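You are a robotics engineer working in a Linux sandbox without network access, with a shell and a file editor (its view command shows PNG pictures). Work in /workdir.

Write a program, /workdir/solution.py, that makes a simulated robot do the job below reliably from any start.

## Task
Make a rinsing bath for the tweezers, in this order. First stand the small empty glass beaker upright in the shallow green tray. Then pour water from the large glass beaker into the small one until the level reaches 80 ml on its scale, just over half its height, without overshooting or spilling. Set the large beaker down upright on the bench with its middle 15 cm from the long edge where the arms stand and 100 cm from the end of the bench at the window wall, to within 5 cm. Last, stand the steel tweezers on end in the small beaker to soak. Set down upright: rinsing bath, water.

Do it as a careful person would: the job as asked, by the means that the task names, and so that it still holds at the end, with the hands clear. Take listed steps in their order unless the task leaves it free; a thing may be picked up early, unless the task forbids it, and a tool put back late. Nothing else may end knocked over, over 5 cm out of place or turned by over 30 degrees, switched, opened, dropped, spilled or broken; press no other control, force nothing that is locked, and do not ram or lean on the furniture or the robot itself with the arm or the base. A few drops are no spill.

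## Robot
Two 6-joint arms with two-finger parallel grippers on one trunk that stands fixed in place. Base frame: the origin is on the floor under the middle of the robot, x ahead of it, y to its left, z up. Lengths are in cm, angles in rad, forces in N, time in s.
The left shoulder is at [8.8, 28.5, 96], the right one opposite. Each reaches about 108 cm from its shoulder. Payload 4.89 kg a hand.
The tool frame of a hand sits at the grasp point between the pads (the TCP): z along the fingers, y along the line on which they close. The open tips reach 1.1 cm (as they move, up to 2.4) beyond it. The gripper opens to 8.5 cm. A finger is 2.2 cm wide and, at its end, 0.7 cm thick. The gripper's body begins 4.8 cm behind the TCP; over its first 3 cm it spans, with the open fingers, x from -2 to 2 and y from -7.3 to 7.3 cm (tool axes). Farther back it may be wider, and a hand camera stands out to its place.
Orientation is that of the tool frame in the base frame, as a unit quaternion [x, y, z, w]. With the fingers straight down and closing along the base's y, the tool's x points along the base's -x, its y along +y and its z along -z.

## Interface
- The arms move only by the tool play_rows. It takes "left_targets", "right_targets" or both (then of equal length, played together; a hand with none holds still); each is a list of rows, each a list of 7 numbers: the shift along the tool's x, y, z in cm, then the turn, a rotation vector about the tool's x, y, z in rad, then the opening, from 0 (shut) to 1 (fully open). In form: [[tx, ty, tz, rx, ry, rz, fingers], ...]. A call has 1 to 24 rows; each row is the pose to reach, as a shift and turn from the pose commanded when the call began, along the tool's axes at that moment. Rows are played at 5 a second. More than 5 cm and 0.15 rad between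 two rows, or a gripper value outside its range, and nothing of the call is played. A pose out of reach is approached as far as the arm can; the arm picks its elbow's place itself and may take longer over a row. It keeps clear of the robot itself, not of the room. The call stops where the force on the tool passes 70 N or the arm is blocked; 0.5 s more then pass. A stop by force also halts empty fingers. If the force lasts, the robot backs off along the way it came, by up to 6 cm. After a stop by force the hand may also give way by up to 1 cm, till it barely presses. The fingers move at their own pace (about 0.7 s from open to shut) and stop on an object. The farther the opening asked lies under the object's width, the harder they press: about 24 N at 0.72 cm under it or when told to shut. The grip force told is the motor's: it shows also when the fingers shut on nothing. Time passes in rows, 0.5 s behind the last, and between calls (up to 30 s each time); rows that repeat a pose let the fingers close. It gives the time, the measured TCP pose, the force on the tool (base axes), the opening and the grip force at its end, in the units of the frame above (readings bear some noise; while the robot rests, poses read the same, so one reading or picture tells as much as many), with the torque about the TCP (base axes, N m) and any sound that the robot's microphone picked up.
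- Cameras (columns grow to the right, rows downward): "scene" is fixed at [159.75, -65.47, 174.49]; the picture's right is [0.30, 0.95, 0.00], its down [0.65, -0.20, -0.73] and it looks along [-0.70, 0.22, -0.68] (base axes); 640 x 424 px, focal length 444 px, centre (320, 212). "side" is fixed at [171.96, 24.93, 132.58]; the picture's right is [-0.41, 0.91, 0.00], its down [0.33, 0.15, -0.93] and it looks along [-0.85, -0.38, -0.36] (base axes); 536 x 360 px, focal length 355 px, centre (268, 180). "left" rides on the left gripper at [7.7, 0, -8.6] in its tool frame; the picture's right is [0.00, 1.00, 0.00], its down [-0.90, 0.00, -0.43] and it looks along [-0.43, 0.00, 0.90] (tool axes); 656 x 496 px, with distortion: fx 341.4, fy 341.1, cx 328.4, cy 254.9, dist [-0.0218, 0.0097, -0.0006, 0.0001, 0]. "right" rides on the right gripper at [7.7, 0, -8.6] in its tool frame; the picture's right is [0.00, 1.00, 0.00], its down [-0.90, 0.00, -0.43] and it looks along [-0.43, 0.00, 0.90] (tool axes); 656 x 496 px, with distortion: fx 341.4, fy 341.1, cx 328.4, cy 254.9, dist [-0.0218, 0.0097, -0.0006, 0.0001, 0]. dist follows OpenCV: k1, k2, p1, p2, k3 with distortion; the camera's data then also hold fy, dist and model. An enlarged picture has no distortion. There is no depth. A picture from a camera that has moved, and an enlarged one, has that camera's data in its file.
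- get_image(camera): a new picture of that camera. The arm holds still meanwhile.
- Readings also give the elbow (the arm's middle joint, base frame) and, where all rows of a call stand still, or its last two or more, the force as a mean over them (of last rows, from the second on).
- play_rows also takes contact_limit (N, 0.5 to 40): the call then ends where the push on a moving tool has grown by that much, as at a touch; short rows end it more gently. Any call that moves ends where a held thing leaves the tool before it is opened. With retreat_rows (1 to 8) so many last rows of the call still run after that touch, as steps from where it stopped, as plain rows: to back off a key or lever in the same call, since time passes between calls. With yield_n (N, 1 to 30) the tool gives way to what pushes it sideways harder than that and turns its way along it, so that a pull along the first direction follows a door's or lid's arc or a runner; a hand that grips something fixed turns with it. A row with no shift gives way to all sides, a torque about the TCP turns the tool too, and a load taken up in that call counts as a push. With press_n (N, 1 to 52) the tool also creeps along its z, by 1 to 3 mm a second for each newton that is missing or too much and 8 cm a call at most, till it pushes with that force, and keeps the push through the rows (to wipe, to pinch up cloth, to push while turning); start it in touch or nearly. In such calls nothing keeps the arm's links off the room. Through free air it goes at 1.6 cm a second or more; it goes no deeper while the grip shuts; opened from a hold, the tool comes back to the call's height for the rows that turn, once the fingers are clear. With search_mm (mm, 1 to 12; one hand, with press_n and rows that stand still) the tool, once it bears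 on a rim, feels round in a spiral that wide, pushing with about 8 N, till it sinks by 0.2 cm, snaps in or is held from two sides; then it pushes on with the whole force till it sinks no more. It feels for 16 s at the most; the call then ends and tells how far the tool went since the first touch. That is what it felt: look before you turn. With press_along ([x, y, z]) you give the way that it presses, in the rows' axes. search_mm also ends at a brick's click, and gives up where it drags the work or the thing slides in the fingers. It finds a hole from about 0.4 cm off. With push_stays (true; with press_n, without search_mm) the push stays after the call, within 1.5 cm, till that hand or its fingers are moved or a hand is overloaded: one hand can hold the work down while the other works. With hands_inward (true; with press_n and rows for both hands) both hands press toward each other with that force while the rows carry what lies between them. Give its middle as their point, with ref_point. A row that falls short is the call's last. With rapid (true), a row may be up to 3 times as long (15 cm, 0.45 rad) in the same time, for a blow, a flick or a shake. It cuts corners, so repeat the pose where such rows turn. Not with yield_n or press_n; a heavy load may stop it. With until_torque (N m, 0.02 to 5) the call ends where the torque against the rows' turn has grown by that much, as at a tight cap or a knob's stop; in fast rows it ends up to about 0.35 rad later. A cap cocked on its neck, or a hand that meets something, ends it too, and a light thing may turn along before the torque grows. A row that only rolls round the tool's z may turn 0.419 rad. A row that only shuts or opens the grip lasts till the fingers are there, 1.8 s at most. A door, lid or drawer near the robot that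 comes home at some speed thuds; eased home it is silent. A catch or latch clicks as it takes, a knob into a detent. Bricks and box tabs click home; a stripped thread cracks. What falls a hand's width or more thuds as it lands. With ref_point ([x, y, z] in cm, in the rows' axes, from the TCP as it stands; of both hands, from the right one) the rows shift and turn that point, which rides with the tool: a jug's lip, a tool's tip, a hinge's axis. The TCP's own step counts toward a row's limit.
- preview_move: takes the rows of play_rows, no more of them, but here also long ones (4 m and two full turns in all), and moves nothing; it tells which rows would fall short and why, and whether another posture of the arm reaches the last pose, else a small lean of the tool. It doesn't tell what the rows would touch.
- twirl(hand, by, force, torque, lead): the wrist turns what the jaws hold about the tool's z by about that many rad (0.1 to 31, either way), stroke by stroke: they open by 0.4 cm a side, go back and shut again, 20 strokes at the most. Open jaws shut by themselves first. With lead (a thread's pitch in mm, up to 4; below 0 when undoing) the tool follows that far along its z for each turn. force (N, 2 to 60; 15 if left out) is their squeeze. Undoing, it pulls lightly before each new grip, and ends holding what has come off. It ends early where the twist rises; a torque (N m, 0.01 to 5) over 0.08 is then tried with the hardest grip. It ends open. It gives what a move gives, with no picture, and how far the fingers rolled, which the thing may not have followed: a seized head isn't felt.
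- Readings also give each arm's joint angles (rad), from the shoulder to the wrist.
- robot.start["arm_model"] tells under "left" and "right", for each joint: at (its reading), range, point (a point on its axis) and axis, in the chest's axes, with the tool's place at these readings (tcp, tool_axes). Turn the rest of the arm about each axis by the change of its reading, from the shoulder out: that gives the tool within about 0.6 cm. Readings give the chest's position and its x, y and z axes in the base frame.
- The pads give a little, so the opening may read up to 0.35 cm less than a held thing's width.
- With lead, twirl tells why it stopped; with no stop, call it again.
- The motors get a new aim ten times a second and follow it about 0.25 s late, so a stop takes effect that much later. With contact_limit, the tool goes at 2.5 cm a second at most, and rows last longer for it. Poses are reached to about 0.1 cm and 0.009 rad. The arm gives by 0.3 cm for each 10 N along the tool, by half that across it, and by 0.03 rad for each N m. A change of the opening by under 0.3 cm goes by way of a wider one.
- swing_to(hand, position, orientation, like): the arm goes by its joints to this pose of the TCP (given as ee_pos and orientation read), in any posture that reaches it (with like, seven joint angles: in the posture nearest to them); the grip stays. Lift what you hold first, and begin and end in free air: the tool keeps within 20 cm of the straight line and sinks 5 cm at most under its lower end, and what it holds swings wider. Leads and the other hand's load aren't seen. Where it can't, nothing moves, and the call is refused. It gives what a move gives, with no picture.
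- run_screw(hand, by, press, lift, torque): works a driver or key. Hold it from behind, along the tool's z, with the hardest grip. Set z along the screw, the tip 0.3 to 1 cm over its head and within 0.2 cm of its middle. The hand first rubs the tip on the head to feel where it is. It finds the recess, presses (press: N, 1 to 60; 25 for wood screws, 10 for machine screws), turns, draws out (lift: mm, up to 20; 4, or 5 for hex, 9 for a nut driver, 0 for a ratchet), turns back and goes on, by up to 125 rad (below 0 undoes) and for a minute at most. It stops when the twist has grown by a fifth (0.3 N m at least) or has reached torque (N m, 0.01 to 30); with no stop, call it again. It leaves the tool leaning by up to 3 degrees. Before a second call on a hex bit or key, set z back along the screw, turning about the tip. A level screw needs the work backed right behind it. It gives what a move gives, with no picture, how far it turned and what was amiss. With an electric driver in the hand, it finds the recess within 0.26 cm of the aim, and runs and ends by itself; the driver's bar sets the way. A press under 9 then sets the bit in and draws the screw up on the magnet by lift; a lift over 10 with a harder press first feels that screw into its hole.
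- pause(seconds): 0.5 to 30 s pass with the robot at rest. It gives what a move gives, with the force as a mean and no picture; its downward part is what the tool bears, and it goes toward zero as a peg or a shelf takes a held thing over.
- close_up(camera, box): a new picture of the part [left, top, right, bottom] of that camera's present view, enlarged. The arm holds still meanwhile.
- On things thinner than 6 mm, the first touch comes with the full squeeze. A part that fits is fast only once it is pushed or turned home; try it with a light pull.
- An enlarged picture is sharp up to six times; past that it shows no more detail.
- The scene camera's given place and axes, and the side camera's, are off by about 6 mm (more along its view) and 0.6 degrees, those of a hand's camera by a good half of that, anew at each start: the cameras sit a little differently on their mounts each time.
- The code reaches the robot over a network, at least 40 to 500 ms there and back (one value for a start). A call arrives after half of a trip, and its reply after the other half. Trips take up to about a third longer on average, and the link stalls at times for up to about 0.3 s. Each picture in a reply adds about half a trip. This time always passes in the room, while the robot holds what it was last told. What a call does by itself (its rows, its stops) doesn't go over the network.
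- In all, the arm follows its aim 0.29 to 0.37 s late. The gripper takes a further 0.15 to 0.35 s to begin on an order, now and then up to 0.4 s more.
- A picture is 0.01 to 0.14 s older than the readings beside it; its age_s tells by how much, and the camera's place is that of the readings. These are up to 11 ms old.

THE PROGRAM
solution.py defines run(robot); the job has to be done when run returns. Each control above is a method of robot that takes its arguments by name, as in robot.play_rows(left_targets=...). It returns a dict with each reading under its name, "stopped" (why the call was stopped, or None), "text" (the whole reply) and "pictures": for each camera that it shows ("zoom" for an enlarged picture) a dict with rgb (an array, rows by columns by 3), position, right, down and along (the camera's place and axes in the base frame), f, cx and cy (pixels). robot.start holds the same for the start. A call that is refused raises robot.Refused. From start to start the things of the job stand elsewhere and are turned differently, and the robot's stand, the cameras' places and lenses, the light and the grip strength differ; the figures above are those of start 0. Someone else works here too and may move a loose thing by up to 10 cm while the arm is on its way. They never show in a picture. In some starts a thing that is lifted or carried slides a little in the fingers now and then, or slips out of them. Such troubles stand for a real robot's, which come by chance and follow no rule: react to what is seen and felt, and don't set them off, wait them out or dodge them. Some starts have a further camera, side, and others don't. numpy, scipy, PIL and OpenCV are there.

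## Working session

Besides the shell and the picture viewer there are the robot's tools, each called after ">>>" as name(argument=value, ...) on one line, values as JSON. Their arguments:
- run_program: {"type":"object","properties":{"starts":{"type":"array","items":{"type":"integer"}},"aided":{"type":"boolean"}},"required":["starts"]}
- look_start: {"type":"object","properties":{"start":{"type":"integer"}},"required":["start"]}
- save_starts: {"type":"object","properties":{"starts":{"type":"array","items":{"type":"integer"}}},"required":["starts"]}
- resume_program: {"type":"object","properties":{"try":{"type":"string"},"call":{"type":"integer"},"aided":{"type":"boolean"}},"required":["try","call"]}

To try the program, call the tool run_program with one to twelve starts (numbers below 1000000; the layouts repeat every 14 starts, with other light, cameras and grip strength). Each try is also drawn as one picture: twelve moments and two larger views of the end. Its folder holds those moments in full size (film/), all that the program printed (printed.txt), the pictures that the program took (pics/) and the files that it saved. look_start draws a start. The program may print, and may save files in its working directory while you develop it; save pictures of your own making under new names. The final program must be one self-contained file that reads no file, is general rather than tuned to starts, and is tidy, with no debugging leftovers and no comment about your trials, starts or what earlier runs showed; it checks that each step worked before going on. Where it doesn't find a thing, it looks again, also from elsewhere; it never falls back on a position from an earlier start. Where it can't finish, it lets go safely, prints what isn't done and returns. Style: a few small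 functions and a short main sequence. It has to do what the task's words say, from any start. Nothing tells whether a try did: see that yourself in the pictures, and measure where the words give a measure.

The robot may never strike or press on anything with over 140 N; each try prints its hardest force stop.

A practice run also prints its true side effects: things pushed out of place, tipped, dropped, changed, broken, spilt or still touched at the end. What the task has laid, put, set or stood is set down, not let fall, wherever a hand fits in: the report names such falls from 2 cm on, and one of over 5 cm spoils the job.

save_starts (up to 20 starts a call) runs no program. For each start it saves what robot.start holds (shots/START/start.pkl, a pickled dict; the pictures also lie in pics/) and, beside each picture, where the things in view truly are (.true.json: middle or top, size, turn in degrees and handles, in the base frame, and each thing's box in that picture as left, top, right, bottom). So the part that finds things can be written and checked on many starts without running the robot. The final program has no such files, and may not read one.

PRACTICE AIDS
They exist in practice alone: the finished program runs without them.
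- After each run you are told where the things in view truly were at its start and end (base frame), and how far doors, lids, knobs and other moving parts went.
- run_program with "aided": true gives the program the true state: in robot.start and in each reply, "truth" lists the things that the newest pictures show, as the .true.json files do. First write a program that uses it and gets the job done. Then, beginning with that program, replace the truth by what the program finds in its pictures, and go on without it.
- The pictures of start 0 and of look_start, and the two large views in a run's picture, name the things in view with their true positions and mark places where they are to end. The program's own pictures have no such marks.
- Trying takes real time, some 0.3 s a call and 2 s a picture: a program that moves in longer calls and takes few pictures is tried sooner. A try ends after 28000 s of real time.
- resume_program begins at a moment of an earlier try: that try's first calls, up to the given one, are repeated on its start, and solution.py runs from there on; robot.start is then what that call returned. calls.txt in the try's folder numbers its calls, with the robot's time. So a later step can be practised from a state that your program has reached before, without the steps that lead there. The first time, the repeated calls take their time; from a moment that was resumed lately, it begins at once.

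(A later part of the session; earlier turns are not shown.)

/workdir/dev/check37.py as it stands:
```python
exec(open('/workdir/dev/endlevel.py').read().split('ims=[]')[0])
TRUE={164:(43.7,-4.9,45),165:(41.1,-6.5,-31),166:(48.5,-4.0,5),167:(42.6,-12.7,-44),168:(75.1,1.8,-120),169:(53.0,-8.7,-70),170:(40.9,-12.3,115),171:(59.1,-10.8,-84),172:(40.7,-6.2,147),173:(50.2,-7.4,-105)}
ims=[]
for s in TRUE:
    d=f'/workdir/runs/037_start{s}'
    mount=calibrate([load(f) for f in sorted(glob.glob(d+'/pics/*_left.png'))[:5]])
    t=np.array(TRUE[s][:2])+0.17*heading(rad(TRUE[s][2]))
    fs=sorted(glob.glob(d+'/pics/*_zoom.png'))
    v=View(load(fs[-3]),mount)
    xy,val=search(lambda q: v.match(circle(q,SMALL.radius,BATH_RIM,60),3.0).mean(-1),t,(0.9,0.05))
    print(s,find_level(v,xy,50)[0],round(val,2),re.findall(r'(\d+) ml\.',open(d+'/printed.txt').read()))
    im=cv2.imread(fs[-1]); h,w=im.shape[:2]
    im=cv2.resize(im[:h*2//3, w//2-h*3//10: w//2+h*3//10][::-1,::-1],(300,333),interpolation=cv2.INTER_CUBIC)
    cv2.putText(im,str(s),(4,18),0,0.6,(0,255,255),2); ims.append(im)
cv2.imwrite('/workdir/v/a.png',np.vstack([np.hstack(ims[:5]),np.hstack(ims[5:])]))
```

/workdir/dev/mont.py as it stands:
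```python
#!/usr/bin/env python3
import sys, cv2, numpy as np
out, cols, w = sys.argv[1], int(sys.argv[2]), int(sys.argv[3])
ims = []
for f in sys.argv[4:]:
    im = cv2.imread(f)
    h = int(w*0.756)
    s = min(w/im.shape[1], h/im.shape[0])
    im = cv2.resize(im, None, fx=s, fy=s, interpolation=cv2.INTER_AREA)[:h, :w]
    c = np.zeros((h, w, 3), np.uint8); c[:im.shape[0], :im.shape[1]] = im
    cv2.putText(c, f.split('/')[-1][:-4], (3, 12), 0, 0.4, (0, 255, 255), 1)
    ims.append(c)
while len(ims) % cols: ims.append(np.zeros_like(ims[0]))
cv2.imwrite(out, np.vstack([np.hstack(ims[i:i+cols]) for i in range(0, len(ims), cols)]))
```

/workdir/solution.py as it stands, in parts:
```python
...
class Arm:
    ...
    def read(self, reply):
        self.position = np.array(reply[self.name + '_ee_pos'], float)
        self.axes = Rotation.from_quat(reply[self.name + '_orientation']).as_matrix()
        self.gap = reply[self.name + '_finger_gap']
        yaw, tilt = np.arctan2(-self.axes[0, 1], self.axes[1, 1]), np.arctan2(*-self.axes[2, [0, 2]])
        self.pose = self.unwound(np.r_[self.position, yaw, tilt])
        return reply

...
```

>>> run_program(starts=[174,175,176,177,178,179,180,181,182,183], aided=false)

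```text
start 174: the program ran to its end; ended at 278 s after 195 calls; force stops 0; side effects: none; picture: runs/039_start174/film.png
truly, at the start (base frame, cm): small rinsing beaker middle [35.8, 21.1, 78.5], turned -97.0 degrees; good cell tray top [37.7, -14.5, 75.2], turned 18.0 degrees; water beaker middle [46.1, 13.2, 79.7], turned 90.0 degrees; bench back strip top [46.0, -65.0, 75.0], turned 90.0 degrees; steel tweezers middle [38.3, -51.9, 75.4], turned 29.0 degrees; blue sponge bowl middle [60.2, 27.0, 78.4], turned 90.0 degrees; good cell tray middle [37.7, -14.5, 76.3], turned 18.0 degrees; iron plug middle [75.5, -29.5, 79.6], turned 90.0 degrees; sponge middle [47.0, 32.0, 76.6]; sliding cell contact middle [71.2, 15.3, 78.5], slid to 0.0 (shut 0.0, open 1.5); power strip switch middle [75.5, -10.0, 78.5], turned to 12.0 degrees (shut -12.0, open 12.0); lithium cell middle [73.0, 25.8, 76.3], turned 180.0 degrees; lithium cell middle [73.0, 23.2, 76.3], turned 180.0 degrees; lithium cell middle [73.0, 28.4, 76.3], turned 180.0 degrees; lithium cell middle [73.0, 31.0, 76.3], turned -180.0 degrees; lithium cell middle [73.0, 33.6, 76.3], turned -180.0 degrees
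truly, at the end (base frame, cm): small rinsing beaker middle [37.6, -14.5, 78.9], turned -97.0 degrees; good cell tray top [37.7, -14.5, 75.2], turned 18.0 degrees; water beaker middle [48.0, -29.9, 79.7], turned -120.0 degrees; bench back strip top [46.0, -65.0, 75.0], turned 90.0 degrees; steel tweezers middle [38.4, -14.1, 80.8], turned 15.0 degrees; mint pen cup middle [64.5, -55.5, 79.6], turned 90.0 degrees; bench rag middle [45.7, 51.3, 75.3], its own corners [[52.6, 43.8, 75.3], [53.0, 57.8, 75.3], [39.1, 58.5, 75.5], [38.7, 44.6, 75.3]], 100% lying open; sponge middle [47.0, 32.0, 76.6]; blue sponge bowl middle [60.2, 27.0, 78.4], turned 90.0 degrees; glue gun middle [70.7, -71.7, 76.3], turned 82.0 degrees; glue gun trigger middle [70.6, -71.2, 76.3], turned to -0.0 degrees (shut 0.0, open 20.0); aluminium heat sink middle [64.5, -44.5, 76.4], turned 102.0 degrees; lithium cell middle [73.0, 36.2, 76.3], turned 180.0 degrees; lithium cell middle [73.0, 33.6, 76.3], turned -180.0 degrees; lithium cell middle [73.0, 31.0, 76.3], turned -180.0 degrees; untested cell tray middle [73.0, 31.0, 76.1], turned 90.0 degrees
truly, parts that move: sliding cell contact slides from 0 (shut) to 15 (open) mm: 0 at the start, 0 to 0 on the way, 0 at the end; power strip switch turns from -12 (shut) to 12 (open) degrees: 12 at the start, 12 to 12 on the way, 12 at the end; tweezers leg turns from 0 (shut) to 5 (open) degrees: -0 at the start, -0 to 4.8 on the way, -0 at the end; glue gun trigger turns from 0 (shut) to 20 (open) degrees: -0 at the start, -0 to -0 on the way, -0 at the end; load test key slides from 0 (shut) to 3 (open) mm: -0 at the start, -0 to -0 on the way, -0 at the end
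The level stands at 79 ml.
The rinsing bath is made.

start 175: the program ran to its end; ended at 291 s after 195 calls; force stops 0; side effects: none; picture: runs/039_start175/film.png
truly, at the start (base frame, cm): small rinsing beaker middle [35.0, 21.5, 78.5], turned 55.0 degrees; good cell tray top [51.3, -5.8, 75.2], turned 133.0 degrees; water beaker middle [53.4, 13.9, 79.7], turned 70.0 degrees; bench back strip top [41.0, -60.0, 75.0], turned 90.0 degrees; steel tweezers middle [43.2, -48.4, 75.4], turned 72.0 degrees; iron plug middle [70.5, -24.5, 79.6], turned 90.0 degrees; blue sponge bowl middle [55.2, 32.0, 78.4], turned 90.0 degrees; power strip switch middle [70.5, -5.0, 78.5], turned to 12.0 degrees (shut -12.0, open 12.0); sliding cell contact middle [66.2, 20.3, 78.5], slid to 0.0 (shut 0.0, open 1.5); sponge middle [42.0, 37.0, 76.6]; lithium cell middle [68.0, 28.2, 76.3], turned 180.0 degrees; load test key middle [70.2, 19.0, 77.8], slid to -0.0 (shut 0.0, open 0.3); lithium cell middle [68.0, 30.8, 76.3], turned 180.0 degrees; good cell tray middle [51.3, -5.8, 76.3], turned 133.0 degrees; iron stand middle [83.0, -17.0, 77.1], turned 90.0 degrees; brown scrap bowl middle [74.0, -36.5, 76.4], turned 90.0 degrees
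truly, at the end (base frame, cm): small rinsing beaker middle [51.1, -6.1, 78.9], turned 55.0 degrees; good cell tray top [51.3, -5.8, 75.2], turned 133.0 degrees; water beaker middle [42.7, -24.7, 79.7], turned -75.0 degrees; bench back strip top [41.0, -60.0, 75.0], turned 90.0 degrees; steel tweezers middle [51.6, -5.0, 80.8], turned 45.0 degrees; mint pen cup middle [59.5, -50.5, 79.6], turned 90.0 degrees; blue sponge bowl middle [55.2, 32.0, 78.4], turned 90.0 degrees; sponge middle [42.0, 37.0, 76.6]; glue gun middle [65.7, -66.7, 76.3], turned 82.0 degrees; glue gun trigger middle [65.6, -66.2, 76.3], turned to -0.0 degrees (shut 0.0, open 20.0); lithium cell middle [68.0, 41.2, 76.3], turned 180.0 degrees; lithium cell middle [68.0, 38.6, 76.3], turned -180.0 degrees; bench rag middle [40.7, 56.3, 75.3], its own corners [[47.6, 48.8, 75.3], [48.0, 62.8, 75.3], [34.1, 63.5, 75.5], [33.7, 49.6, 75.3]], 100% lying open; lithium cell middle [68.0, 36.0, 76.3], turned -180.0 degrees; untested cell tray middle [68.0, 36.0, 76.1], turned 90.0 degrees; lithium cell middle [68.0, 33.4, 76.3], turned 180.0 degrees
truly, parts that move: power strip switch turns from -12 (shut) to 12 (open) degrees: 12 at the start, 12 to 12 on the way, 12 at the end; sliding cell contact slides from 0 (shut) to 15 (open) mm: 0 at the start, 0 to 0 on the way, 0 at the end; load test key slides from 0 (shut) to 3 (open) mm: -0 at the start, -0 to -0 on the way, -0 at the end; tweezers leg turns from 0 (shut) to 5 (open) degrees: -0 at the start, -0 to 4.8 on the way, -0 at the end; glue gun trigger turns from 0 (shut) to 20 (open) degrees: -0 at the start, -0 to -0 on the way, -0 at the end
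The level stands at 78 ml.
The rinsing bath is made.

start 176: the program ran to its end; ended at 290 s after 189 calls; force stops 0; side effects: none; picture: runs/039_start176/film.png
truly, at the start (base frame, cm): small rinsing beaker middle [39.7, 25.3, 78.5], turned 29.0 degrees; good cell tray top [41.6, -1.4, 75.2], turned -57.0 degrees; water beaker middle [54.8, 17.8, 79.7], turned 74.0 degrees; bench back strip top [46.0, -60.0, 75.0], turned 90.0 degrees; steel tweezers middle [39.7, -43.6, 75.4], turned -61.0 degrees; blue sponge bowl middle [60.2, 32.0, 78.4], turned 90.0 degrees; sponge middle [47.0, 37.0, 76.6]; sliding cell contact middle [71.2, 20.3, 78.5], slid to 0.0 (shut 0.0, open 1.5); lithium cell middle [73.0, 28.2, 76.3], turned 180.0 degrees; lithium cell middle [73.0, 30.8, 76.3], turned 180.0 degrees; lithium cell middle [73.0, 33.4, 76.3], turned 180.0 degrees; load test key middle [75.2, 19.0, 77.8], slid to -0.0 (shut 0.0, open 0.3); lithium cell middle [73.0, 36.0, 76.3], turned -180.0 degrees; cell tester middle [73.2, 15.7, 77.1], turned 90.0 degrees; untested cell tray middle [73.0, 36.0, 76.1], turned 90.0 degrees; lithium cell middle [73.0, 38.6, 76.3], turned -180.0 degrees
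truly, at the end (base frame, cm): small rinsing beaker middle [41.5, -1.7, 78.9], turned 29.0 degrees; good cell tray top [41.6, -1.4, 75.2], turned -57.0 degrees; water beaker middle [48.0, -24.7, 79.7], turned -87.0 degrees; bench back strip top [46.0, -60.0, 75.0], turned 90.0 degrees; steel tweezers middle [42.1, -0.8, 80.8], turned 42.0 degrees; sponge middle [47.0, 37.0, 76.6]; mint pen cup middle [64.5, -50.5, 79.6], turned 90.0 degrees; blue sponge bowl middle [60.2, 32.0, 78.4], turned 90.0 degrees; bench rag middle [45.7, 56.3, 75.3], its own corners [[52.6, 48.8, 75.3], [53.0, 62.8, 75.3], [39.1, 63.5, 75.5], [38.7, 49.6, 75.3]], 100% lying open; glue gun middle [70.7, -66.7, 76.3], turned 82.0 degrees; glue gun trigger middle [70.6, -66.2, 76.3], turned to -0.0 degrees (shut 0.0, open 20.0); lithium cell middle [73.0, 43.8, 76.3], turned -180.0 degrees; lithium cell middle [73.0, 41.2, 76.3], turned 180.0 degrees; lithium cell middle [73.0, 38.6, 76.3], turned -180.0 degrees; lithium cell middle [73.0, 36.0, 76.3], turned -180.0 degrees; untested cell tray middle [73.0, 36.0, 76.1], turned 90.0 degrees
truly, parts that move: sliding cell contact slides from 0 (shut) to 15 (open) mm: 0 at the start, 0 to 0 on the way, 0 at the end; load test key slides from 0 (shut) to 3 (open) mm: -0 at the start, -0 to -0 on the way, -0 at the end; tweezers leg turns from 0 (shut) to 5 (open) degrees: -0 at the start, -0 to 4.8 on the way, -0 at the end; glue gun trigger turns from 0 (shut) to 20 (open) degrees: -0 at the start, -0 to -0 on the way, -0 at the end; power strip switch turns from -12 (shut) to 12 (open) degrees: 12 at the start, 12 to 12 on the way, 12 at the end
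The level stands at 80 ml.
The rinsing bath is made.

start 177: the program ran to its end; ended at 319 s after 185 calls; force stops 0; side effects: none; picture: runs/039_start177/film.png
truly, at the start (base frame, cm): small rinsing beaker middle [49.1, 18.7, 78.5], turned 147.0 degrees; good cell tray top [32.8, -7.0, 75.2], turned 122.0 degrees; water beaker middle [44.4, 9.0, 79.7], turned 179.0 degrees; bench back strip top [41.0, -55.0, 75.0], turned 90.0 degrees; steel tweezers middle [34.6, -25.6, 75.4], turned -83.0 degrees; iron plug middle [70.5, -19.5, 79.6], turned 90.0 degrees; power strip switch middle [70.5, 0.0, 78.5], turned to 12.0 degrees (shut -12.0, open 12.0); aluminium heat sink middle [59.5, -34.5, 76.4], turned 102.0 degrees; good cell tray middle [32.8, -7.0, 76.3], turned 122.0 degrees; blue sponge bowl middle [55.2, 37.0, 78.4], turned 90.0 degrees; tweezers leg middle [34.3, -26.9, 75.4], turned to -0.0 degrees (shut 0.0, open 5.0); sliding cell contact middle [66.2, 25.3, 78.5], slid to 0.0 (shut 0.0, open 1.5); brown scrap bowl middle [74.0, -31.5, 76.4], turned 90.0 degrees; sponge middle [42.0, 42.0, 76.6]; mint pen cup middle [59.5, -45.5, 79.6], turned 90.0 degrees; iron stand middle [83.0, -12.0, 77.1], turned 90.0 degrees
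truly, at the end (base frame, cm): small rinsing beaker middle [32.7, -7.0, 78.9], turned 148.0 degrees; good cell tray top [32.8, -7.0, 75.2], turned 122.0 degrees; water beaker middle [43.0, -20.0, 79.7], turned -93.0 degrees; bench back strip top [41.0, -55.0, 75.0], turned 90.0 degrees; steel tweezers middle [33.1, -6.1, 80.8], turned 40.0 degrees; blue sponge bowl middle [55.2, 37.0, 78.4], turned 90.0 degrees; sponge middle [42.0, 42.0, 76.6]; glue gun middle [65.7, -61.7, 76.3], turned 82.0 degrees; mint pen cup middle [59.5, -45.5, 79.6], turned 90.0 degrees; glue gun trigger middle [65.6, -61.2, 76.3], turned to -0.0 degrees (shut 0.0, open 20.0); lithium cell middle [68.0, 46.2, 76.3], turned 180.0 degrees; lithium cell middle [68.0, 43.6, 76.3], turned -180.0 degrees; lithium cell middle [68.0, 48.8, 76.3], turned -180.0 degrees; lithium cell middle [68.0, 41.0, 76.3], turned -180.0 degrees; lithium cell middle [68.0, 38.4, 76.3], turned 180.0 degrees; untested cell tray middle [68.0, 41.0, 76.1], turned 90.0 degrees
truly, parts that move: power strip switch turns from -12 (shut) to 12 (open) degrees: 12 at the start, 12 to 12 on the way, 12 at the end; tweezers leg turns from 0 (shut) to 5 (open) degrees: -0 at the start, -0 to 4.8 on the way, -0 at the end; sliding cell contact slides from 0 (shut) to 15 (open) mm: 0 at the start, 0 to 0 on the way, 0 at the end; glue gun trigger turns from 0 (shut) to 20 (open) degrees: -0 at the start, -0 to -0 on the way, -0 at the end; load test key slides from 0 (shut) to 3 (open) mm: -0 at the start, -0 to -0 on the way, -0 at the end
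The level stands at 80 ml.
The rinsing bath is made.

start 178: the program ran to its end; ended at 306 s after 189 calls; force stops 0; side effects: none; picture: runs/039_start178/film.png
truly, at the start (base frame, cm): small rinsing beaker middle [43.1, 23.5, 78.5], turned 45.0 degrees; good cell tray top [43.8, -4.7, 75.2], turned 34.0 degrees; water beaker middle [46.9, 10.8, 79.7], turned -148.0 degrees; bench back strip top [51.0, -60.0, 75.0], turned 90.0 degrees; steel tweezers middle [61.9, -35.3, 75.4], turned 101.0 degrees; blue sponge bowl middle [65.2, 32.0, 78.4], turned 90.0 degrees; sponge middle [52.0, 37.0, 76.6]; good cell tray middle [43.8, -4.7, 76.3], turned 34.0 degrees; sliding cell contact middle [76.2, 20.3, 78.5], slid to 0.0 (shut 0.0, open 1.5); lithium cell middle [78.0, 30.8, 76.3], turned 180.0 degrees; lithium cell middle [78.0, 28.2, 76.3], turned 180.0 degrees; lithium cell middle [78.0, 33.4, 76.3], turned 180.0 degrees; lithium cell middle [78.0, 36.0, 76.3], turned -180.0 degrees; lithium cell middle [78.0, 38.6, 76.3], turned -180.0 degrees; untested cell tray middle [78.0, 36.0, 76.1], turned 90.0 degrees; load test key middle [80.2, 19.0, 77.8], slid to -0.0 (shut 0.0, open 0.3)
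truly, at the end (base frame, cm): small rinsing beaker middle [43.6, -4.7, 78.9], turned 45.0 degrees; good cell tray top [43.8, -4.7, 75.2], turned 34.0 degrees; water beaker middle [53.1, -25.1, 79.7], turned -90.0 degrees; bench back strip top [51.0, -60.0, 75.0], turned 90.0 degrees; steel tweezers middle [44.4, -4.1, 80.8], turned 30.0 degrees; sponge middle [52.0, 37.0, 76.6]; bench rag middle [50.7, 56.3, 75.3], its own corners [[57.6, 48.8, 75.3], [58.0, 62.8, 75.3], [44.1, 63.5, 75.5], [43.7, 49.6, 75.3]], 100% lying open; blue sponge bowl middle [65.2, 32.0, 78.4], turned 90.0 degrees; mint pen cup middle [69.5, -50.5, 79.6], turned 90.0 degrees; glue gun middle [75.7, -66.7, 76.3], turned 82.0 degrees; glue gun trigger middle [75.6, -66.2, 76.3], turned to -0.0 degrees (shut 0.0, open 20.0); lithium cell middle [78.0, 43.8, 76.3], turned -180.0 degrees; lithium cell middle [78.0, 41.2, 76.3], turned 180.0 degrees; lithium cell middle [78.0, 38.6, 76.3], turned -180.0 degrees; lithium cell middle [78.0, 36.0, 76.3], turned -180.0 degrees; untested cell tray middle [78.0, 36.0, 76.1], turned 90.0 degrees
truly, parts that move: sliding cell contact slides from 0 (shut) to 15 (open) mm: 0 at the start, 0 to 0 on the way, 0 at the end; load test key slides from 0 (shut) to 3 (open) mm: -0 at the start, -0 to -0 on the way, -0 at the end; tweezers leg turns from 0 (shut) to 5 (open) degrees: -0 at the start, -0 to 4.8 on the way, -0 at the end; glue gun trigger turns from 0 (shut) to 20 (open) degrees: -0 at the start, -0 to -0 on the way, -0 at the end; power strip switch turns from -12 (shut) to 12 (open) degrees: 12 at the start, 12 to 12 on the way, 12 at the end
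The level stands at 78 ml.
The rinsing bath is made.

start 179: the program ran to its end; ended at 352 s after 221 calls; force stops 0; side effects: none; picture: runs/039_start179/film.png
truly, at the start (base frame, cm): small rinsing beaker middle [32.1, 19.6, 78.5], turned -1.0 degrees; good cell tray top [41.2, -6.5, 75.2], turned 54.0 degrees; water beaker middle [36.0, 10.3, 79.7], turned 131.0 degrees; bench back strip top [41.0, -60.0, 75.0], turned 90.0 degrees; steel tweezers middle [41.3, -54.9, 75.4], turned -72.0 degrees; sliding cell contact middle [66.2, 20.3, 78.5], slid to 0.0 (shut 0.0, open 1.5); blue sponge bowl middle [55.2, 32.0, 78.4], turned 90.0 degrees; load test key middle [70.2, 19.0, 77.8], slid to -0.0 (shut 0.0, open 0.3); cell tester middle [68.2, 15.7, 77.1], turned 90.0 degrees; lithium cell middle [68.0, 28.2, 76.3], turned 180.0 degrees; lithium cell middle [68.0, 30.8, 76.3], turned 180.0 degrees; iron plug middle [70.5, -24.5, 79.6], turned 90.0 degrees; lithium cell middle [68.0, 33.4, 76.3], turned 180.0 degrees; aluminium heat sink middle [59.5, -39.5, 76.4], turned 102.0 degrees; sponge middle [42.0, 37.0, 76.6]; lithium cell middle [68.0, 36.0, 76.3], turned -180.0 degrees
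truly, at the end (base frame, cm): small rinsing beaker middle [40.9, -6.5, 78.9], turned -31.0 degrees; good cell tray top [41.2, -6.5, 75.2], turned 54.0 degrees; water beaker middle [43.0, -24.9, 79.7], turned -89.0 degrees; bench back strip top [41.0, -60.0, 75.0], turned 90.0 degrees; steel tweezers middle [41.8, -5.9, 80.8], turned 22.0 degrees; mint pen cup middle [59.5, -50.5, 79.6], turned 90.0 degrees; blue sponge bowl middle [55.2, 32.0, 78.4], turned 90.0 degrees; sponge middle [42.0, 37.0, 76.6]; glue gun middle [65.7, -66.7, 76.3], turned 82.0 degrees; glue gun trigger middle [65.6, -66.2, 76.3], turned to -0.0 degrees (shut 0.0, open 20.0); lithium cell middle [68.0, 43.8, 76.3], turned -180.0 degrees; lithium cell middle [68.0, 41.2, 76.3], turned 180.0 degrees; lithium cell middle [68.0, 38.6, 76.3], turned -180.0 degrees; bench rag middle [40.7, 56.3, 75.3], its own corners [[47.6, 48.8, 75.3], [48.0, 62.8, 75.3], [34.1, 63.5, 75.5], [33.7, 49.6, 75.3]], 100% lying open; lithium cell middle [68.0, 36.0, 76.3], turned -180.0 degrees; untested cell tray middle [68.0, 36.0, 76.1], turned 90.0 degrees
truly, parts that move: sliding cell contact slides from 0 (shut) to 15 (open) mm: 0 at the start, 0 to 0 on the way, 0 at the end; load test key slides from 0 (shut) to 3 (open) mm: -0 at the start, -0 to -0 on the way, -0 at the end; power strip switch turns from -12 (shut) to 12 (open) degrees: 12 at the start, 12 to 12 on the way, 12 at the end; tweezers leg turns from 0 (shut) to 5 (open) degrees: -0 at the start, -0 to 4.8 on the way, -0 at the end; glue gun trigger turns from 0 (shut) to 20 (open) degrees: -0 at the start, -0 to -0 on the way, -0 at the end
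The level stands at 79 ml.
Trying to stand the tweezers in the bath: the tweezers are not in sight.
The rinsing bath is made.

start 180: the program ran to its end; ended at 297 s after 191 calls; force stops 0; side effects: none; picture: runs/039_start180/film.png
truly, at the start (base frame, cm): small rinsing beaker middle [53.2, 23.6, 78.5], turned 5.0 degrees; good cell tray top [48.5, -4.3, 75.2], turned 43.0 degrees; water beaker middle [62.5, 13.4, 79.7], turned -51.0 degrees; bench back strip top [51.0, -60.0, 75.0], turned 90.0 degrees; steel tweezers middle [49.4, -41.6, 75.4], turned 27.0 degrees; good cell tray middle [48.5, -4.3, 76.3], turned 43.0 degrees; blue sponge bowl middle [65.2, 32.0, 78.4], turned 90.0 degrees; tweezers leg middle [50.7, -41.5, 75.4], turned to -0.0 degrees (shut 0.0, open 5.0); iron plug middle [80.5, -24.5, 79.6], turned 90.0 degrees; sliding cell contact middle [76.2, 20.3, 78.5], slid to 0.0 (shut 0.0, open 1.5); sponge middle [52.0, 37.0, 76.6]; aluminium heat sink middle [69.5, -39.5, 76.4], turned 102.0 degrees; lithium cell middle [78.0, 28.2, 76.3], turned 180.0 degrees; lithium cell middle [78.0, 30.8, 76.3], turned 180.0 degrees; power strip switch middle [80.5, -5.0, 78.5], turned to 12.0 degrees (shut -12.0, open 12.0); load test key middle [80.2, 19.0, 77.8], slid to -0.0 (shut 0.0, open 0.3)
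truly, at the end (base frame, cm): small rinsing beaker middle [48.3, -4.5, 78.9], turned 8.0 degrees; good cell tray top [48.5, -4.3, 75.2], turned 43.0 degrees; water beaker middle [53.0, -24.7, 79.7], turned -88.0 degrees; bench back strip top [51.0, -60.0, 75.0], turned 90.0 degrees; steel tweezers middle [49.1, -3.7, 80.8], turned 36.0 degrees; sponge middle [52.0, 37.0, 76.6]; bench rag middle [50.7, 56.3, 75.3], its own corners [[57.6, 48.8, 75.3], [58.0, 62.8, 75.3], [44.1, 63.5, 75.5], [43.7, 49.6, 75.3]], 100% lying open; blue sponge bowl middle [65.2, 32.0, 78.4], turned 90.0 degrees; mint pen cup middle [69.5, -50.5, 79.6], turned 90.0 degrees; glue gun middle [75.7, -66.7, 76.3], turned 82.0 degrees; glue gun trigger middle [75.6, -66.2, 76.3], turned to -0.0 degrees (shut 0.0, open 20.0); lithium cell middle [78.0, 43.8, 76.3], turned -180.0 degrees; lithium cell middle [78.0, 41.2, 76.3], turned 180.0 degrees; lithium cell middle [78.0, 38.6, 76.3], turned -180.0 degrees; lithium cell middle [78.0, 36.0, 76.3], turned -180.0 degrees; aluminium heat sink middle [69.5, -39.5, 76.4], turned 102.0 degrees
truly, parts that move: tweezers leg turns from 0 (shut) to 5 (open) degrees: -0 at the start, -0 to 4.8 on the way, -0 at the end; sliding cell contact slides from 0 (shut) to 15 (open) mm: 0 at the start, 0 to 0 on the way, 0 at the end; power strip switch turns from -12 (shut) to 12 (open) degrees: 12 at the start, 12 to 12 on the way, 12 at the end; load test key slides from 0 (shut) to 3 (open) mm: -0 at the start, -0 to -0 on the way, -0 at the end; glue gun trigger turns from 0 (shut) to 20 (open) degrees: -0 at the start, -0 to -0 on the way, -0 at the end
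The level stands at 78 ml.
The rinsing bath is made.

start 181: the program ran to its end; ended at 315 s after 230 calls; force stops 0; side effects: none; picture: runs/039_start181/film.png
truly, at the start (base frame, cm): small rinsing beaker middle [43.1, 19.9, 78.5], turned -11.0 degrees; good cell tray top [42.7, -12.7, 75.2], turned -73.0 degrees; water beaker middle [43.0, 8.9, 79.7], turned 82.0 degrees; bench back strip top [46.0, -65.0, 75.0], turned 90.0 degrees; steel tweezers middle [43.8, -38.7, 75.4], turned 162.0 degrees; blue sponge bowl middle [60.2, 27.0, 78.4], turned 90.0 degrees; lithium cell middle [73.0, 31.0, 76.3], turned -180.0 degrees; lithium cell middle [73.0, 33.6, 76.3], turned -180.0 degrees; lithium cell middle [73.0, 28.4, 76.3], turned 180.0 degrees; lithium cell middle [73.0, 36.2, 76.3], turned 180.0 degrees; lithium cell middle [73.0, 25.8, 76.3], turned 180.0 degrees; untested cell tray middle [73.0, 31.0, 76.1], turned 90.0 degrees; lithium cell middle [73.0, 38.8, 76.3], turned -180.0 degrees; lithium cell middle [73.0, 23.2, 76.3], turned 180.0 degrees; sliding cell contact middle [71.2, 15.3, 78.5], slid to 0.0 (shut 0.0, open 1.5); load test key middle [75.2, 14.0, 77.8], slid to -0.0 (shut 0.0, open 0.3)
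truly, at the end (base frame, cm): small rinsing beaker middle [42.4, -12.5, 78.9], turned -41.0 degrees; good cell tray top [42.7, -12.7, 75.2], turned -73.0 degrees; water beaker middle [48.1, -29.9, 79.7], turned -118.0 degrees; bench back strip top [46.0, -65.0, 75.0], turned 90.0 degrees; steel tweezers middle [43.0, -11.8, 80.8], turned 39.0 degrees; mint pen cup middle [64.5, -55.5, 79.6], turned 90.0 degrees; bench rag middle [45.7, 51.3, 75.3], its own corners [[52.6, 43.8, 75.3], [53.0, 57.8, 75.3], [39.1, 58.5, 75.5], [38.7, 44.6, 75.3]], 100% lying open; sponge middle [47.0, 32.0, 76.6]; blue sponge bowl middle [60.2, 27.0, 78.4], turned 90.0 degrees; glue gun middle [70.7, -71.7, 76.3], turned 82.0 degrees; glue gun trigger middle [70.6, -71.2, 76.3], turned to -0.0 degrees (shut 0.0, open 20.0); aluminium heat sink middle [64.5, -44.5, 76.4], turned 102.0 degrees; lithium cell middle [73.0, 38.8, 76.3], turned -180.0 degrees; lithium cell middle [73.0, 36.2, 76.3], turned 180.0 degrees; lithium cell middle [73.0, 33.6, 76.3], turned -180.0 degrees; lithium cell middle [73.0, 31.0, 76.3], turned -180.0 degrees
truly, parts that move: sliding cell contact slides from 0 (shut) to 15 (open) mm: 0 at the start, 0 to 0 on the way, 0 at the end; load test key slides from 0 (shut) to 3 (open) mm: -0 at the start, -0 to -0 on the way, -0 at the end; power strip switch turns from -12 (shut) to 12 (open) degrees: 12 at the start, 12 to 12 on the way, 12 at the end; tweezers leg turns from 0 (shut) to 5 (open) degrees: -0 at the start, -0 to 4.8 on the way, -0 at the end; glue gun trigger turns from 0 (shut) to 20 (open) degrees: -0 at the start, -0 to -0 on the way, -0 at the end
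The level stands at 78 ml.
The rinsing bath is made.

start 182: the program ran to its end; ended at 309 s after 233 calls; force stops 0; side effects: none; picture: runs/039_start182/film.png
truly, at the start (base frame, cm): small rinsing beaker middle [72.1, 36.2, 78.5], turned -121.0 degrees; good cell tray top [75.4, 1.9, 75.2], turned -168.0 degrees; water beaker middle [87.8, 20.9, 79.7], turned -86.0 degrees; bench back strip top [76.0, -50.0, 75.0], turned 90.0 degrees; steel tweezers middle [65.0, -39.6, 75.4], turned 77.0 degrees; sponge middle [77.0, 47.0, 76.6]; blue sponge bowl middle [90.2, 42.0, 78.4], turned 90.0 degrees; good cell tray middle [75.4, 1.9, 76.3], turned -168.0 degrees
truly, at the end (base frame, cm): small rinsing beaker middle [75.5, 2.0, 78.9], turned -121.0 degrees; good cell tray top [75.4, 1.9, 75.2], turned -169.0 degrees; water beaker middle [78.2, -14.8, 79.7], turned -150.0 degrees; bench back strip top [76.0, -50.0, 75.0], turned 90.0 degrees; steel tweezers middle [75.8, 3.1, 80.8], turned 40.0 degrees; sponge middle [77.0, 47.0, 76.6]
truly, parts that move: tweezers leg turns from 0 (shut) to 5 (open) degrees: -0 at the start, -0 to 4.8 on the way, -0 at the end; glue gun trigger turns from 0 (shut) to 20 (open) degrees: -0 at the start, -0 to -0 on the way, -0 at the end; sliding cell contact slides from 0 (shut) to 15 (open) mm: 0 at the start, 0 to 0 on the way, 0 at the end; load test key slides from 0 (shut) to 3 (open) mm: -0 at the start, -0 to -0 on the way, -0 at the end; power strip switch turns from -12 (shut) to 12 (open) degrees: 12 at the start, 12 to 12 on the way, 12 at the end
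Trying to stand the small beaker in the tray: the small beaker is not where it was seen.
The level stands at 79 ml.
The rinsing bath is made.

start 183: the program ran to its end; ended at 371 s after 250 calls; force stops 0; side effects: none; picture: runs/039_start183/film.png
truly, at the start (base frame, cm): small rinsing beaker middle [54.3, 14.3, 78.5], turned -70.0 degrees; good cell tray top [53.1, -8.6, 75.2], turned -14.0 degrees; water beaker middle [39.0, 6.0, 79.7], turned 114.0 degrees; bench back strip top [41.0, -60.0, 75.0], turned 90.0 degrees; steel tweezers middle [52.1, -43.4, 75.4], turned 96.0 degrees; sliding cell contact middle [66.2, 20.3, 78.5], slid to 0.0 (shut 0.0, open 1.5); load test key middle [70.2, 19.0, 77.8], slid to -0.0 (shut 0.0, open 0.3); blue sponge bowl middle [55.2, 32.0, 78.4], turned 90.0 degrees; lithium cell middle [68.0, 28.2, 76.3], turned 180.0 degrees; lithium cell middle [68.0, 30.8, 76.3], turned 180.0 degrees; lithium cell middle [68.0, 33.4, 76.3], turned 180.0 degrees; cell tester middle [68.2, 15.7, 77.1], turned 90.0 degrees; lithium cell middle [68.0, 36.0, 76.3], turned -180.0 degrees; untested cell tray middle [68.0, 36.0, 76.1], turned 90.0 degrees; lithium cell middle [68.0, 38.6, 76.3], turned -180.0 degrees; lithium cell middle [68.0, 41.2, 76.3], turned 180.0 degrees
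truly, at the end (base frame, cm): small rinsing beaker middle [53.0, -8.7, 78.9], turned -72.0 degrees; good cell tray top [53.1, -8.6, 75.2], turned -14.0 degrees; water beaker middle [43.1, -24.7, 79.7], turned -99.0 degrees; bench back strip top [41.0, -60.0, 75.0], turned 90.0 degrees; steel tweezers middle [54.4, -8.7, 80.9], turned 15.0 degrees; mint pen cup middle [59.7, -50.7, 79.6], turned 91.0 degrees; blue sponge bowl middle [55.2, 32.0, 78.4], turned 90.0 degrees; sponge middle [42.0, 37.0, 76.6]; glue gun middle [65.7, -66.7, 76.3], turned 82.0 degrees; glue gun trigger middle [65.6, -66.2, 76.3], turned to -0.0 degrees (shut 0.0, open 20.0); lithium cell middle [68.0, 43.8, 76.3], turned -180.0 degrees; lithium cell middle [68.0, 41.2, 76.3], turned 180.0 degrees; lithium cell middle [68.0, 38.6, 76.3], turned -180.0 degrees; bench rag middle [40.7, 56.3, 75.3], its own corners [[47.6, 48.8, 75.3], [48.0, 62.8, 75.3], [34.1, 63.5, 75.5], [33.7, 49.6, 75.3]], 100% lying open; lithium cell middle [68.0, 36.0, 76.3], turned -180.0 degrees; untested cell tray middle [68.0, 36.0, 76.1], turned 90.0 degrees
truly, parts that move: sliding cell contact slides from 0 (shut) to 15 (open) mm: 0 at the start, 0 to 0 on the way, 0 at the end; load test key slides from 0 (shut) to 3 (open) mm: -0 at the start, -0 to -0 on the way, -0 at the end; tweezers leg turns from 0 (shut) to 5 (open) degrees: -0 at the start, -0 to 4.8 on the way, 0 at the end; glue gun trigger turns from 0 (shut) to 20 (open) degrees: -0 at the start, -0 to -0 on the way, -0 at the end; power strip switch turns from -12 (shut) to 12 (open) degrees: 12 at the start, 12 to 12 on the way, 12 at the end
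The level stands at 78 ml.
Trying to stand the tweezers in the bath: the load has slipped out of the right hand.
Trying to stand the tweezers in the bath: the tweezers lie the other way round.
The rinsing bath is made.
```

```bash
cd /workdir
python3 - <<'E'
import re
s=open('/workdir/dev/check37.py').read()
s=re.sub(r"TRUE=\{.*\}","TRUE={174:(37.6,-14.5,-97),175:(51.1,-6.1,55),176:(41.5,-1.7,29),177:(32.7,-7.0,148),178:(43.6,-4.7,45),179:(40.9,-6.5,-31),180:(48.3,-4.5,8),181:(42.4,-12.5,-41),182:(75.5,2.0,-121),183:(53.0,-8.7,-72)}",s).replace('037_','039_')
open('/workdir/dev/check39.py','w').write(s)
E
python3 dev/check39.py; ls runs/039_start183/pics | grep png | tail -22 | tr '\n' ' '; python3 dev/mont.py v/b.png 4 400 $(ls runs/039_start183/pics/*.png | tail -22 | grep -v left | head -16)
```

```text
174 81.0 0.77 ['79']
175 78.0 0.6 ['78']
176 82.0 0.64 ['80']
177 80.5 0.75 ['80']
178 79.0 0.64 ['78']
179 80.0 0.69 ['79']
180 82.5 0.58 ['78']
181 80.0 0.72 ['78']
182 82.0 0.62 ['79']
183 79.5 0.75 ['78']
149_zoom.png 161_left.png 166_left.png 169_zoom.png 176_right.png 180_right.png 185_zoom.png 187_zoom.png 204_left.png 208_zoom.png 216_right.png 220_right.png 224_zoom.png 235_left.png 239_zoom.png 246_right.png 250_right.png 255_zoom.png 257_zoom.png 271_zoom.png 273_zoom.png 280_zoom.png 
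```

View /workdir/v/a.png

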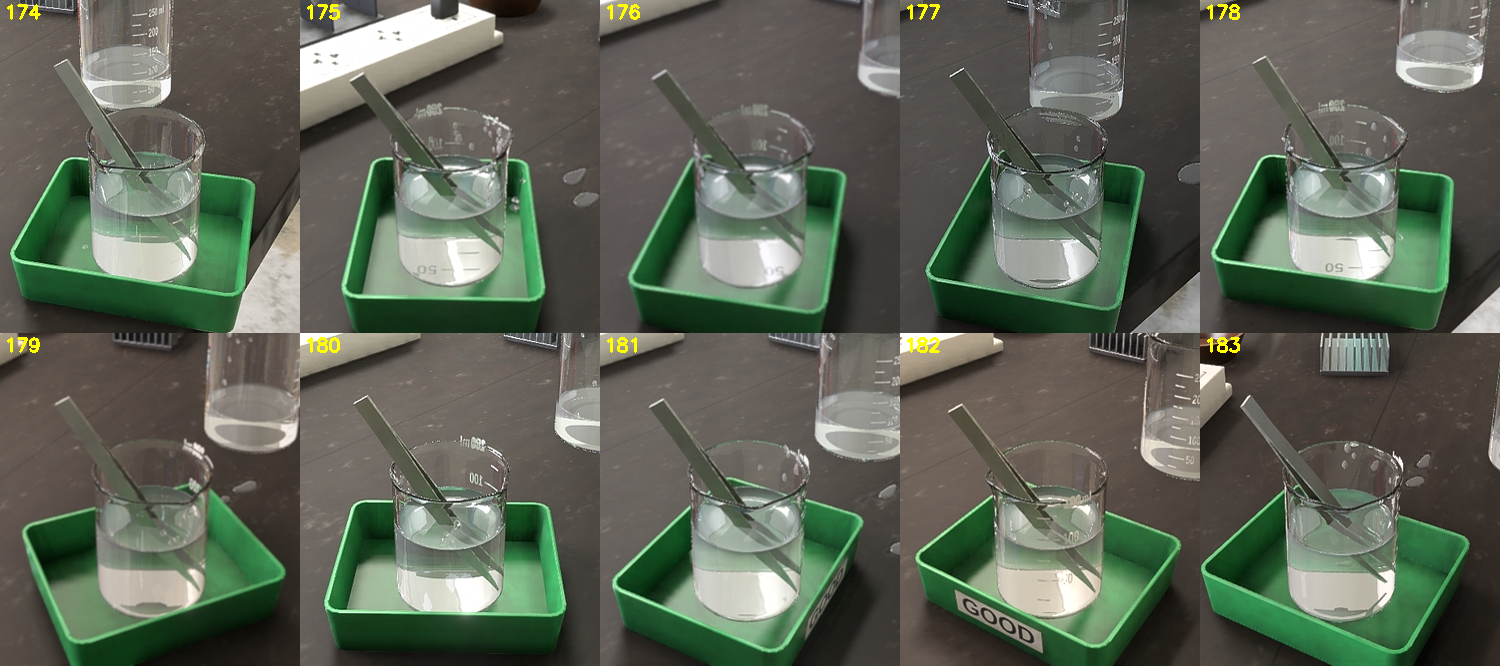

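View /workdir/v/b.png

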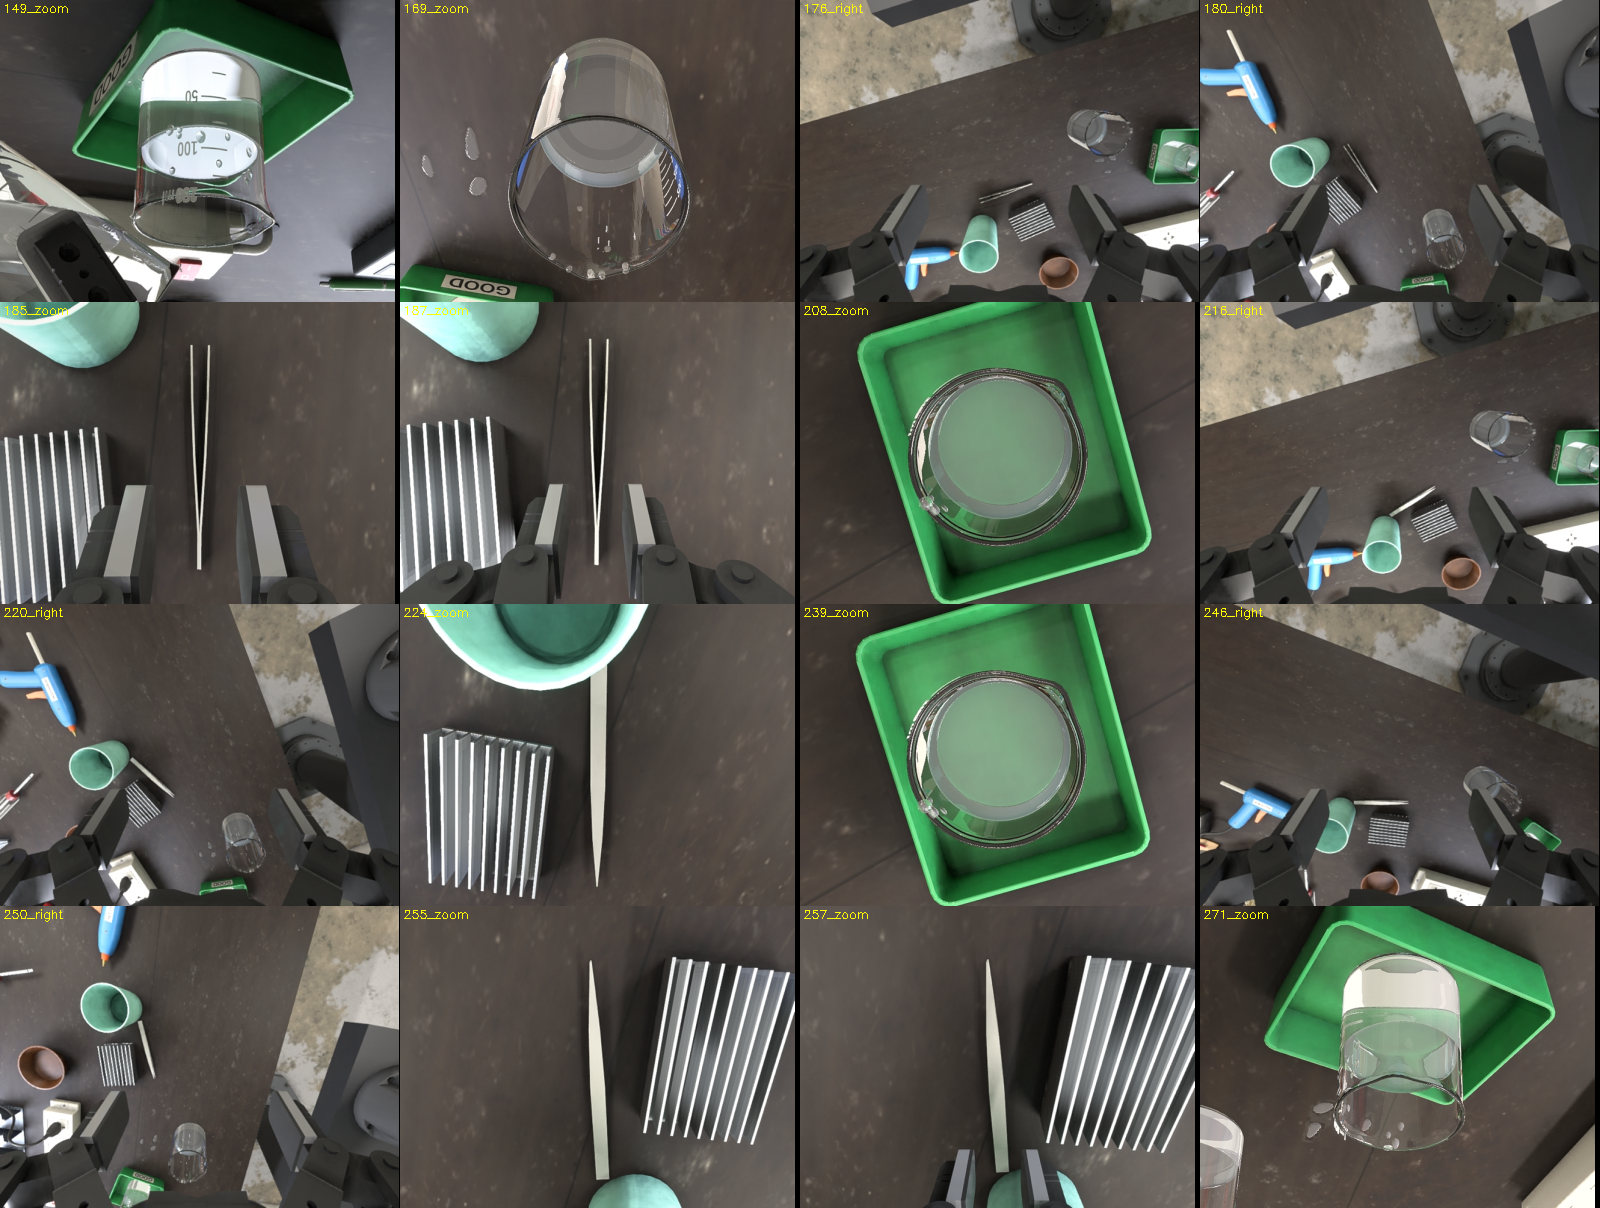

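```bash
cd /workdir; cmp solution.py runs/039_start183/solution.py && echo "solution.py is the file that ran"; grep -nE "open\(|pickle|truth|note\(|#D|imwrite|start [0-9]" solution.py; grep -nE "^\s*#|^import|^from" solution.py | cut -c1-130
```

```text
solution.py is the file that ran
10:from collections import namedtuple
11:from contextlib import suppress
12:from types import SimpleNamespace
14:import cv2
15:import numpy as np
16:from scipy import ndimage, optimize
17:from scipy.spatial.distance import cdist
18:from scipy.spatial.transform import Rotation
22:# A beaker is gripped `depth` under its rim, with the hand at the tilt `lean`, and raised by `lift`.
24:# A thing in the hand: its origin (a beaker's rim, the tweezers' tips) in the tool frame,
25:# and the hand's tilt at which it stands upright.
53:# ---------------------------------------------------------------- geometry
136:# ---------------------------------------------------------------- pictures
225:# ---------------------------------------------------------------- the arms
392:# ---------------------------------------------------------------- finding things
625:# ---------------------------------------------------------------- parts of the steps
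797:        # Where the beaker has slid toward upright, the next reading tells how much to make up for.
895:# ---------------------------------------------------------------- the steps
```

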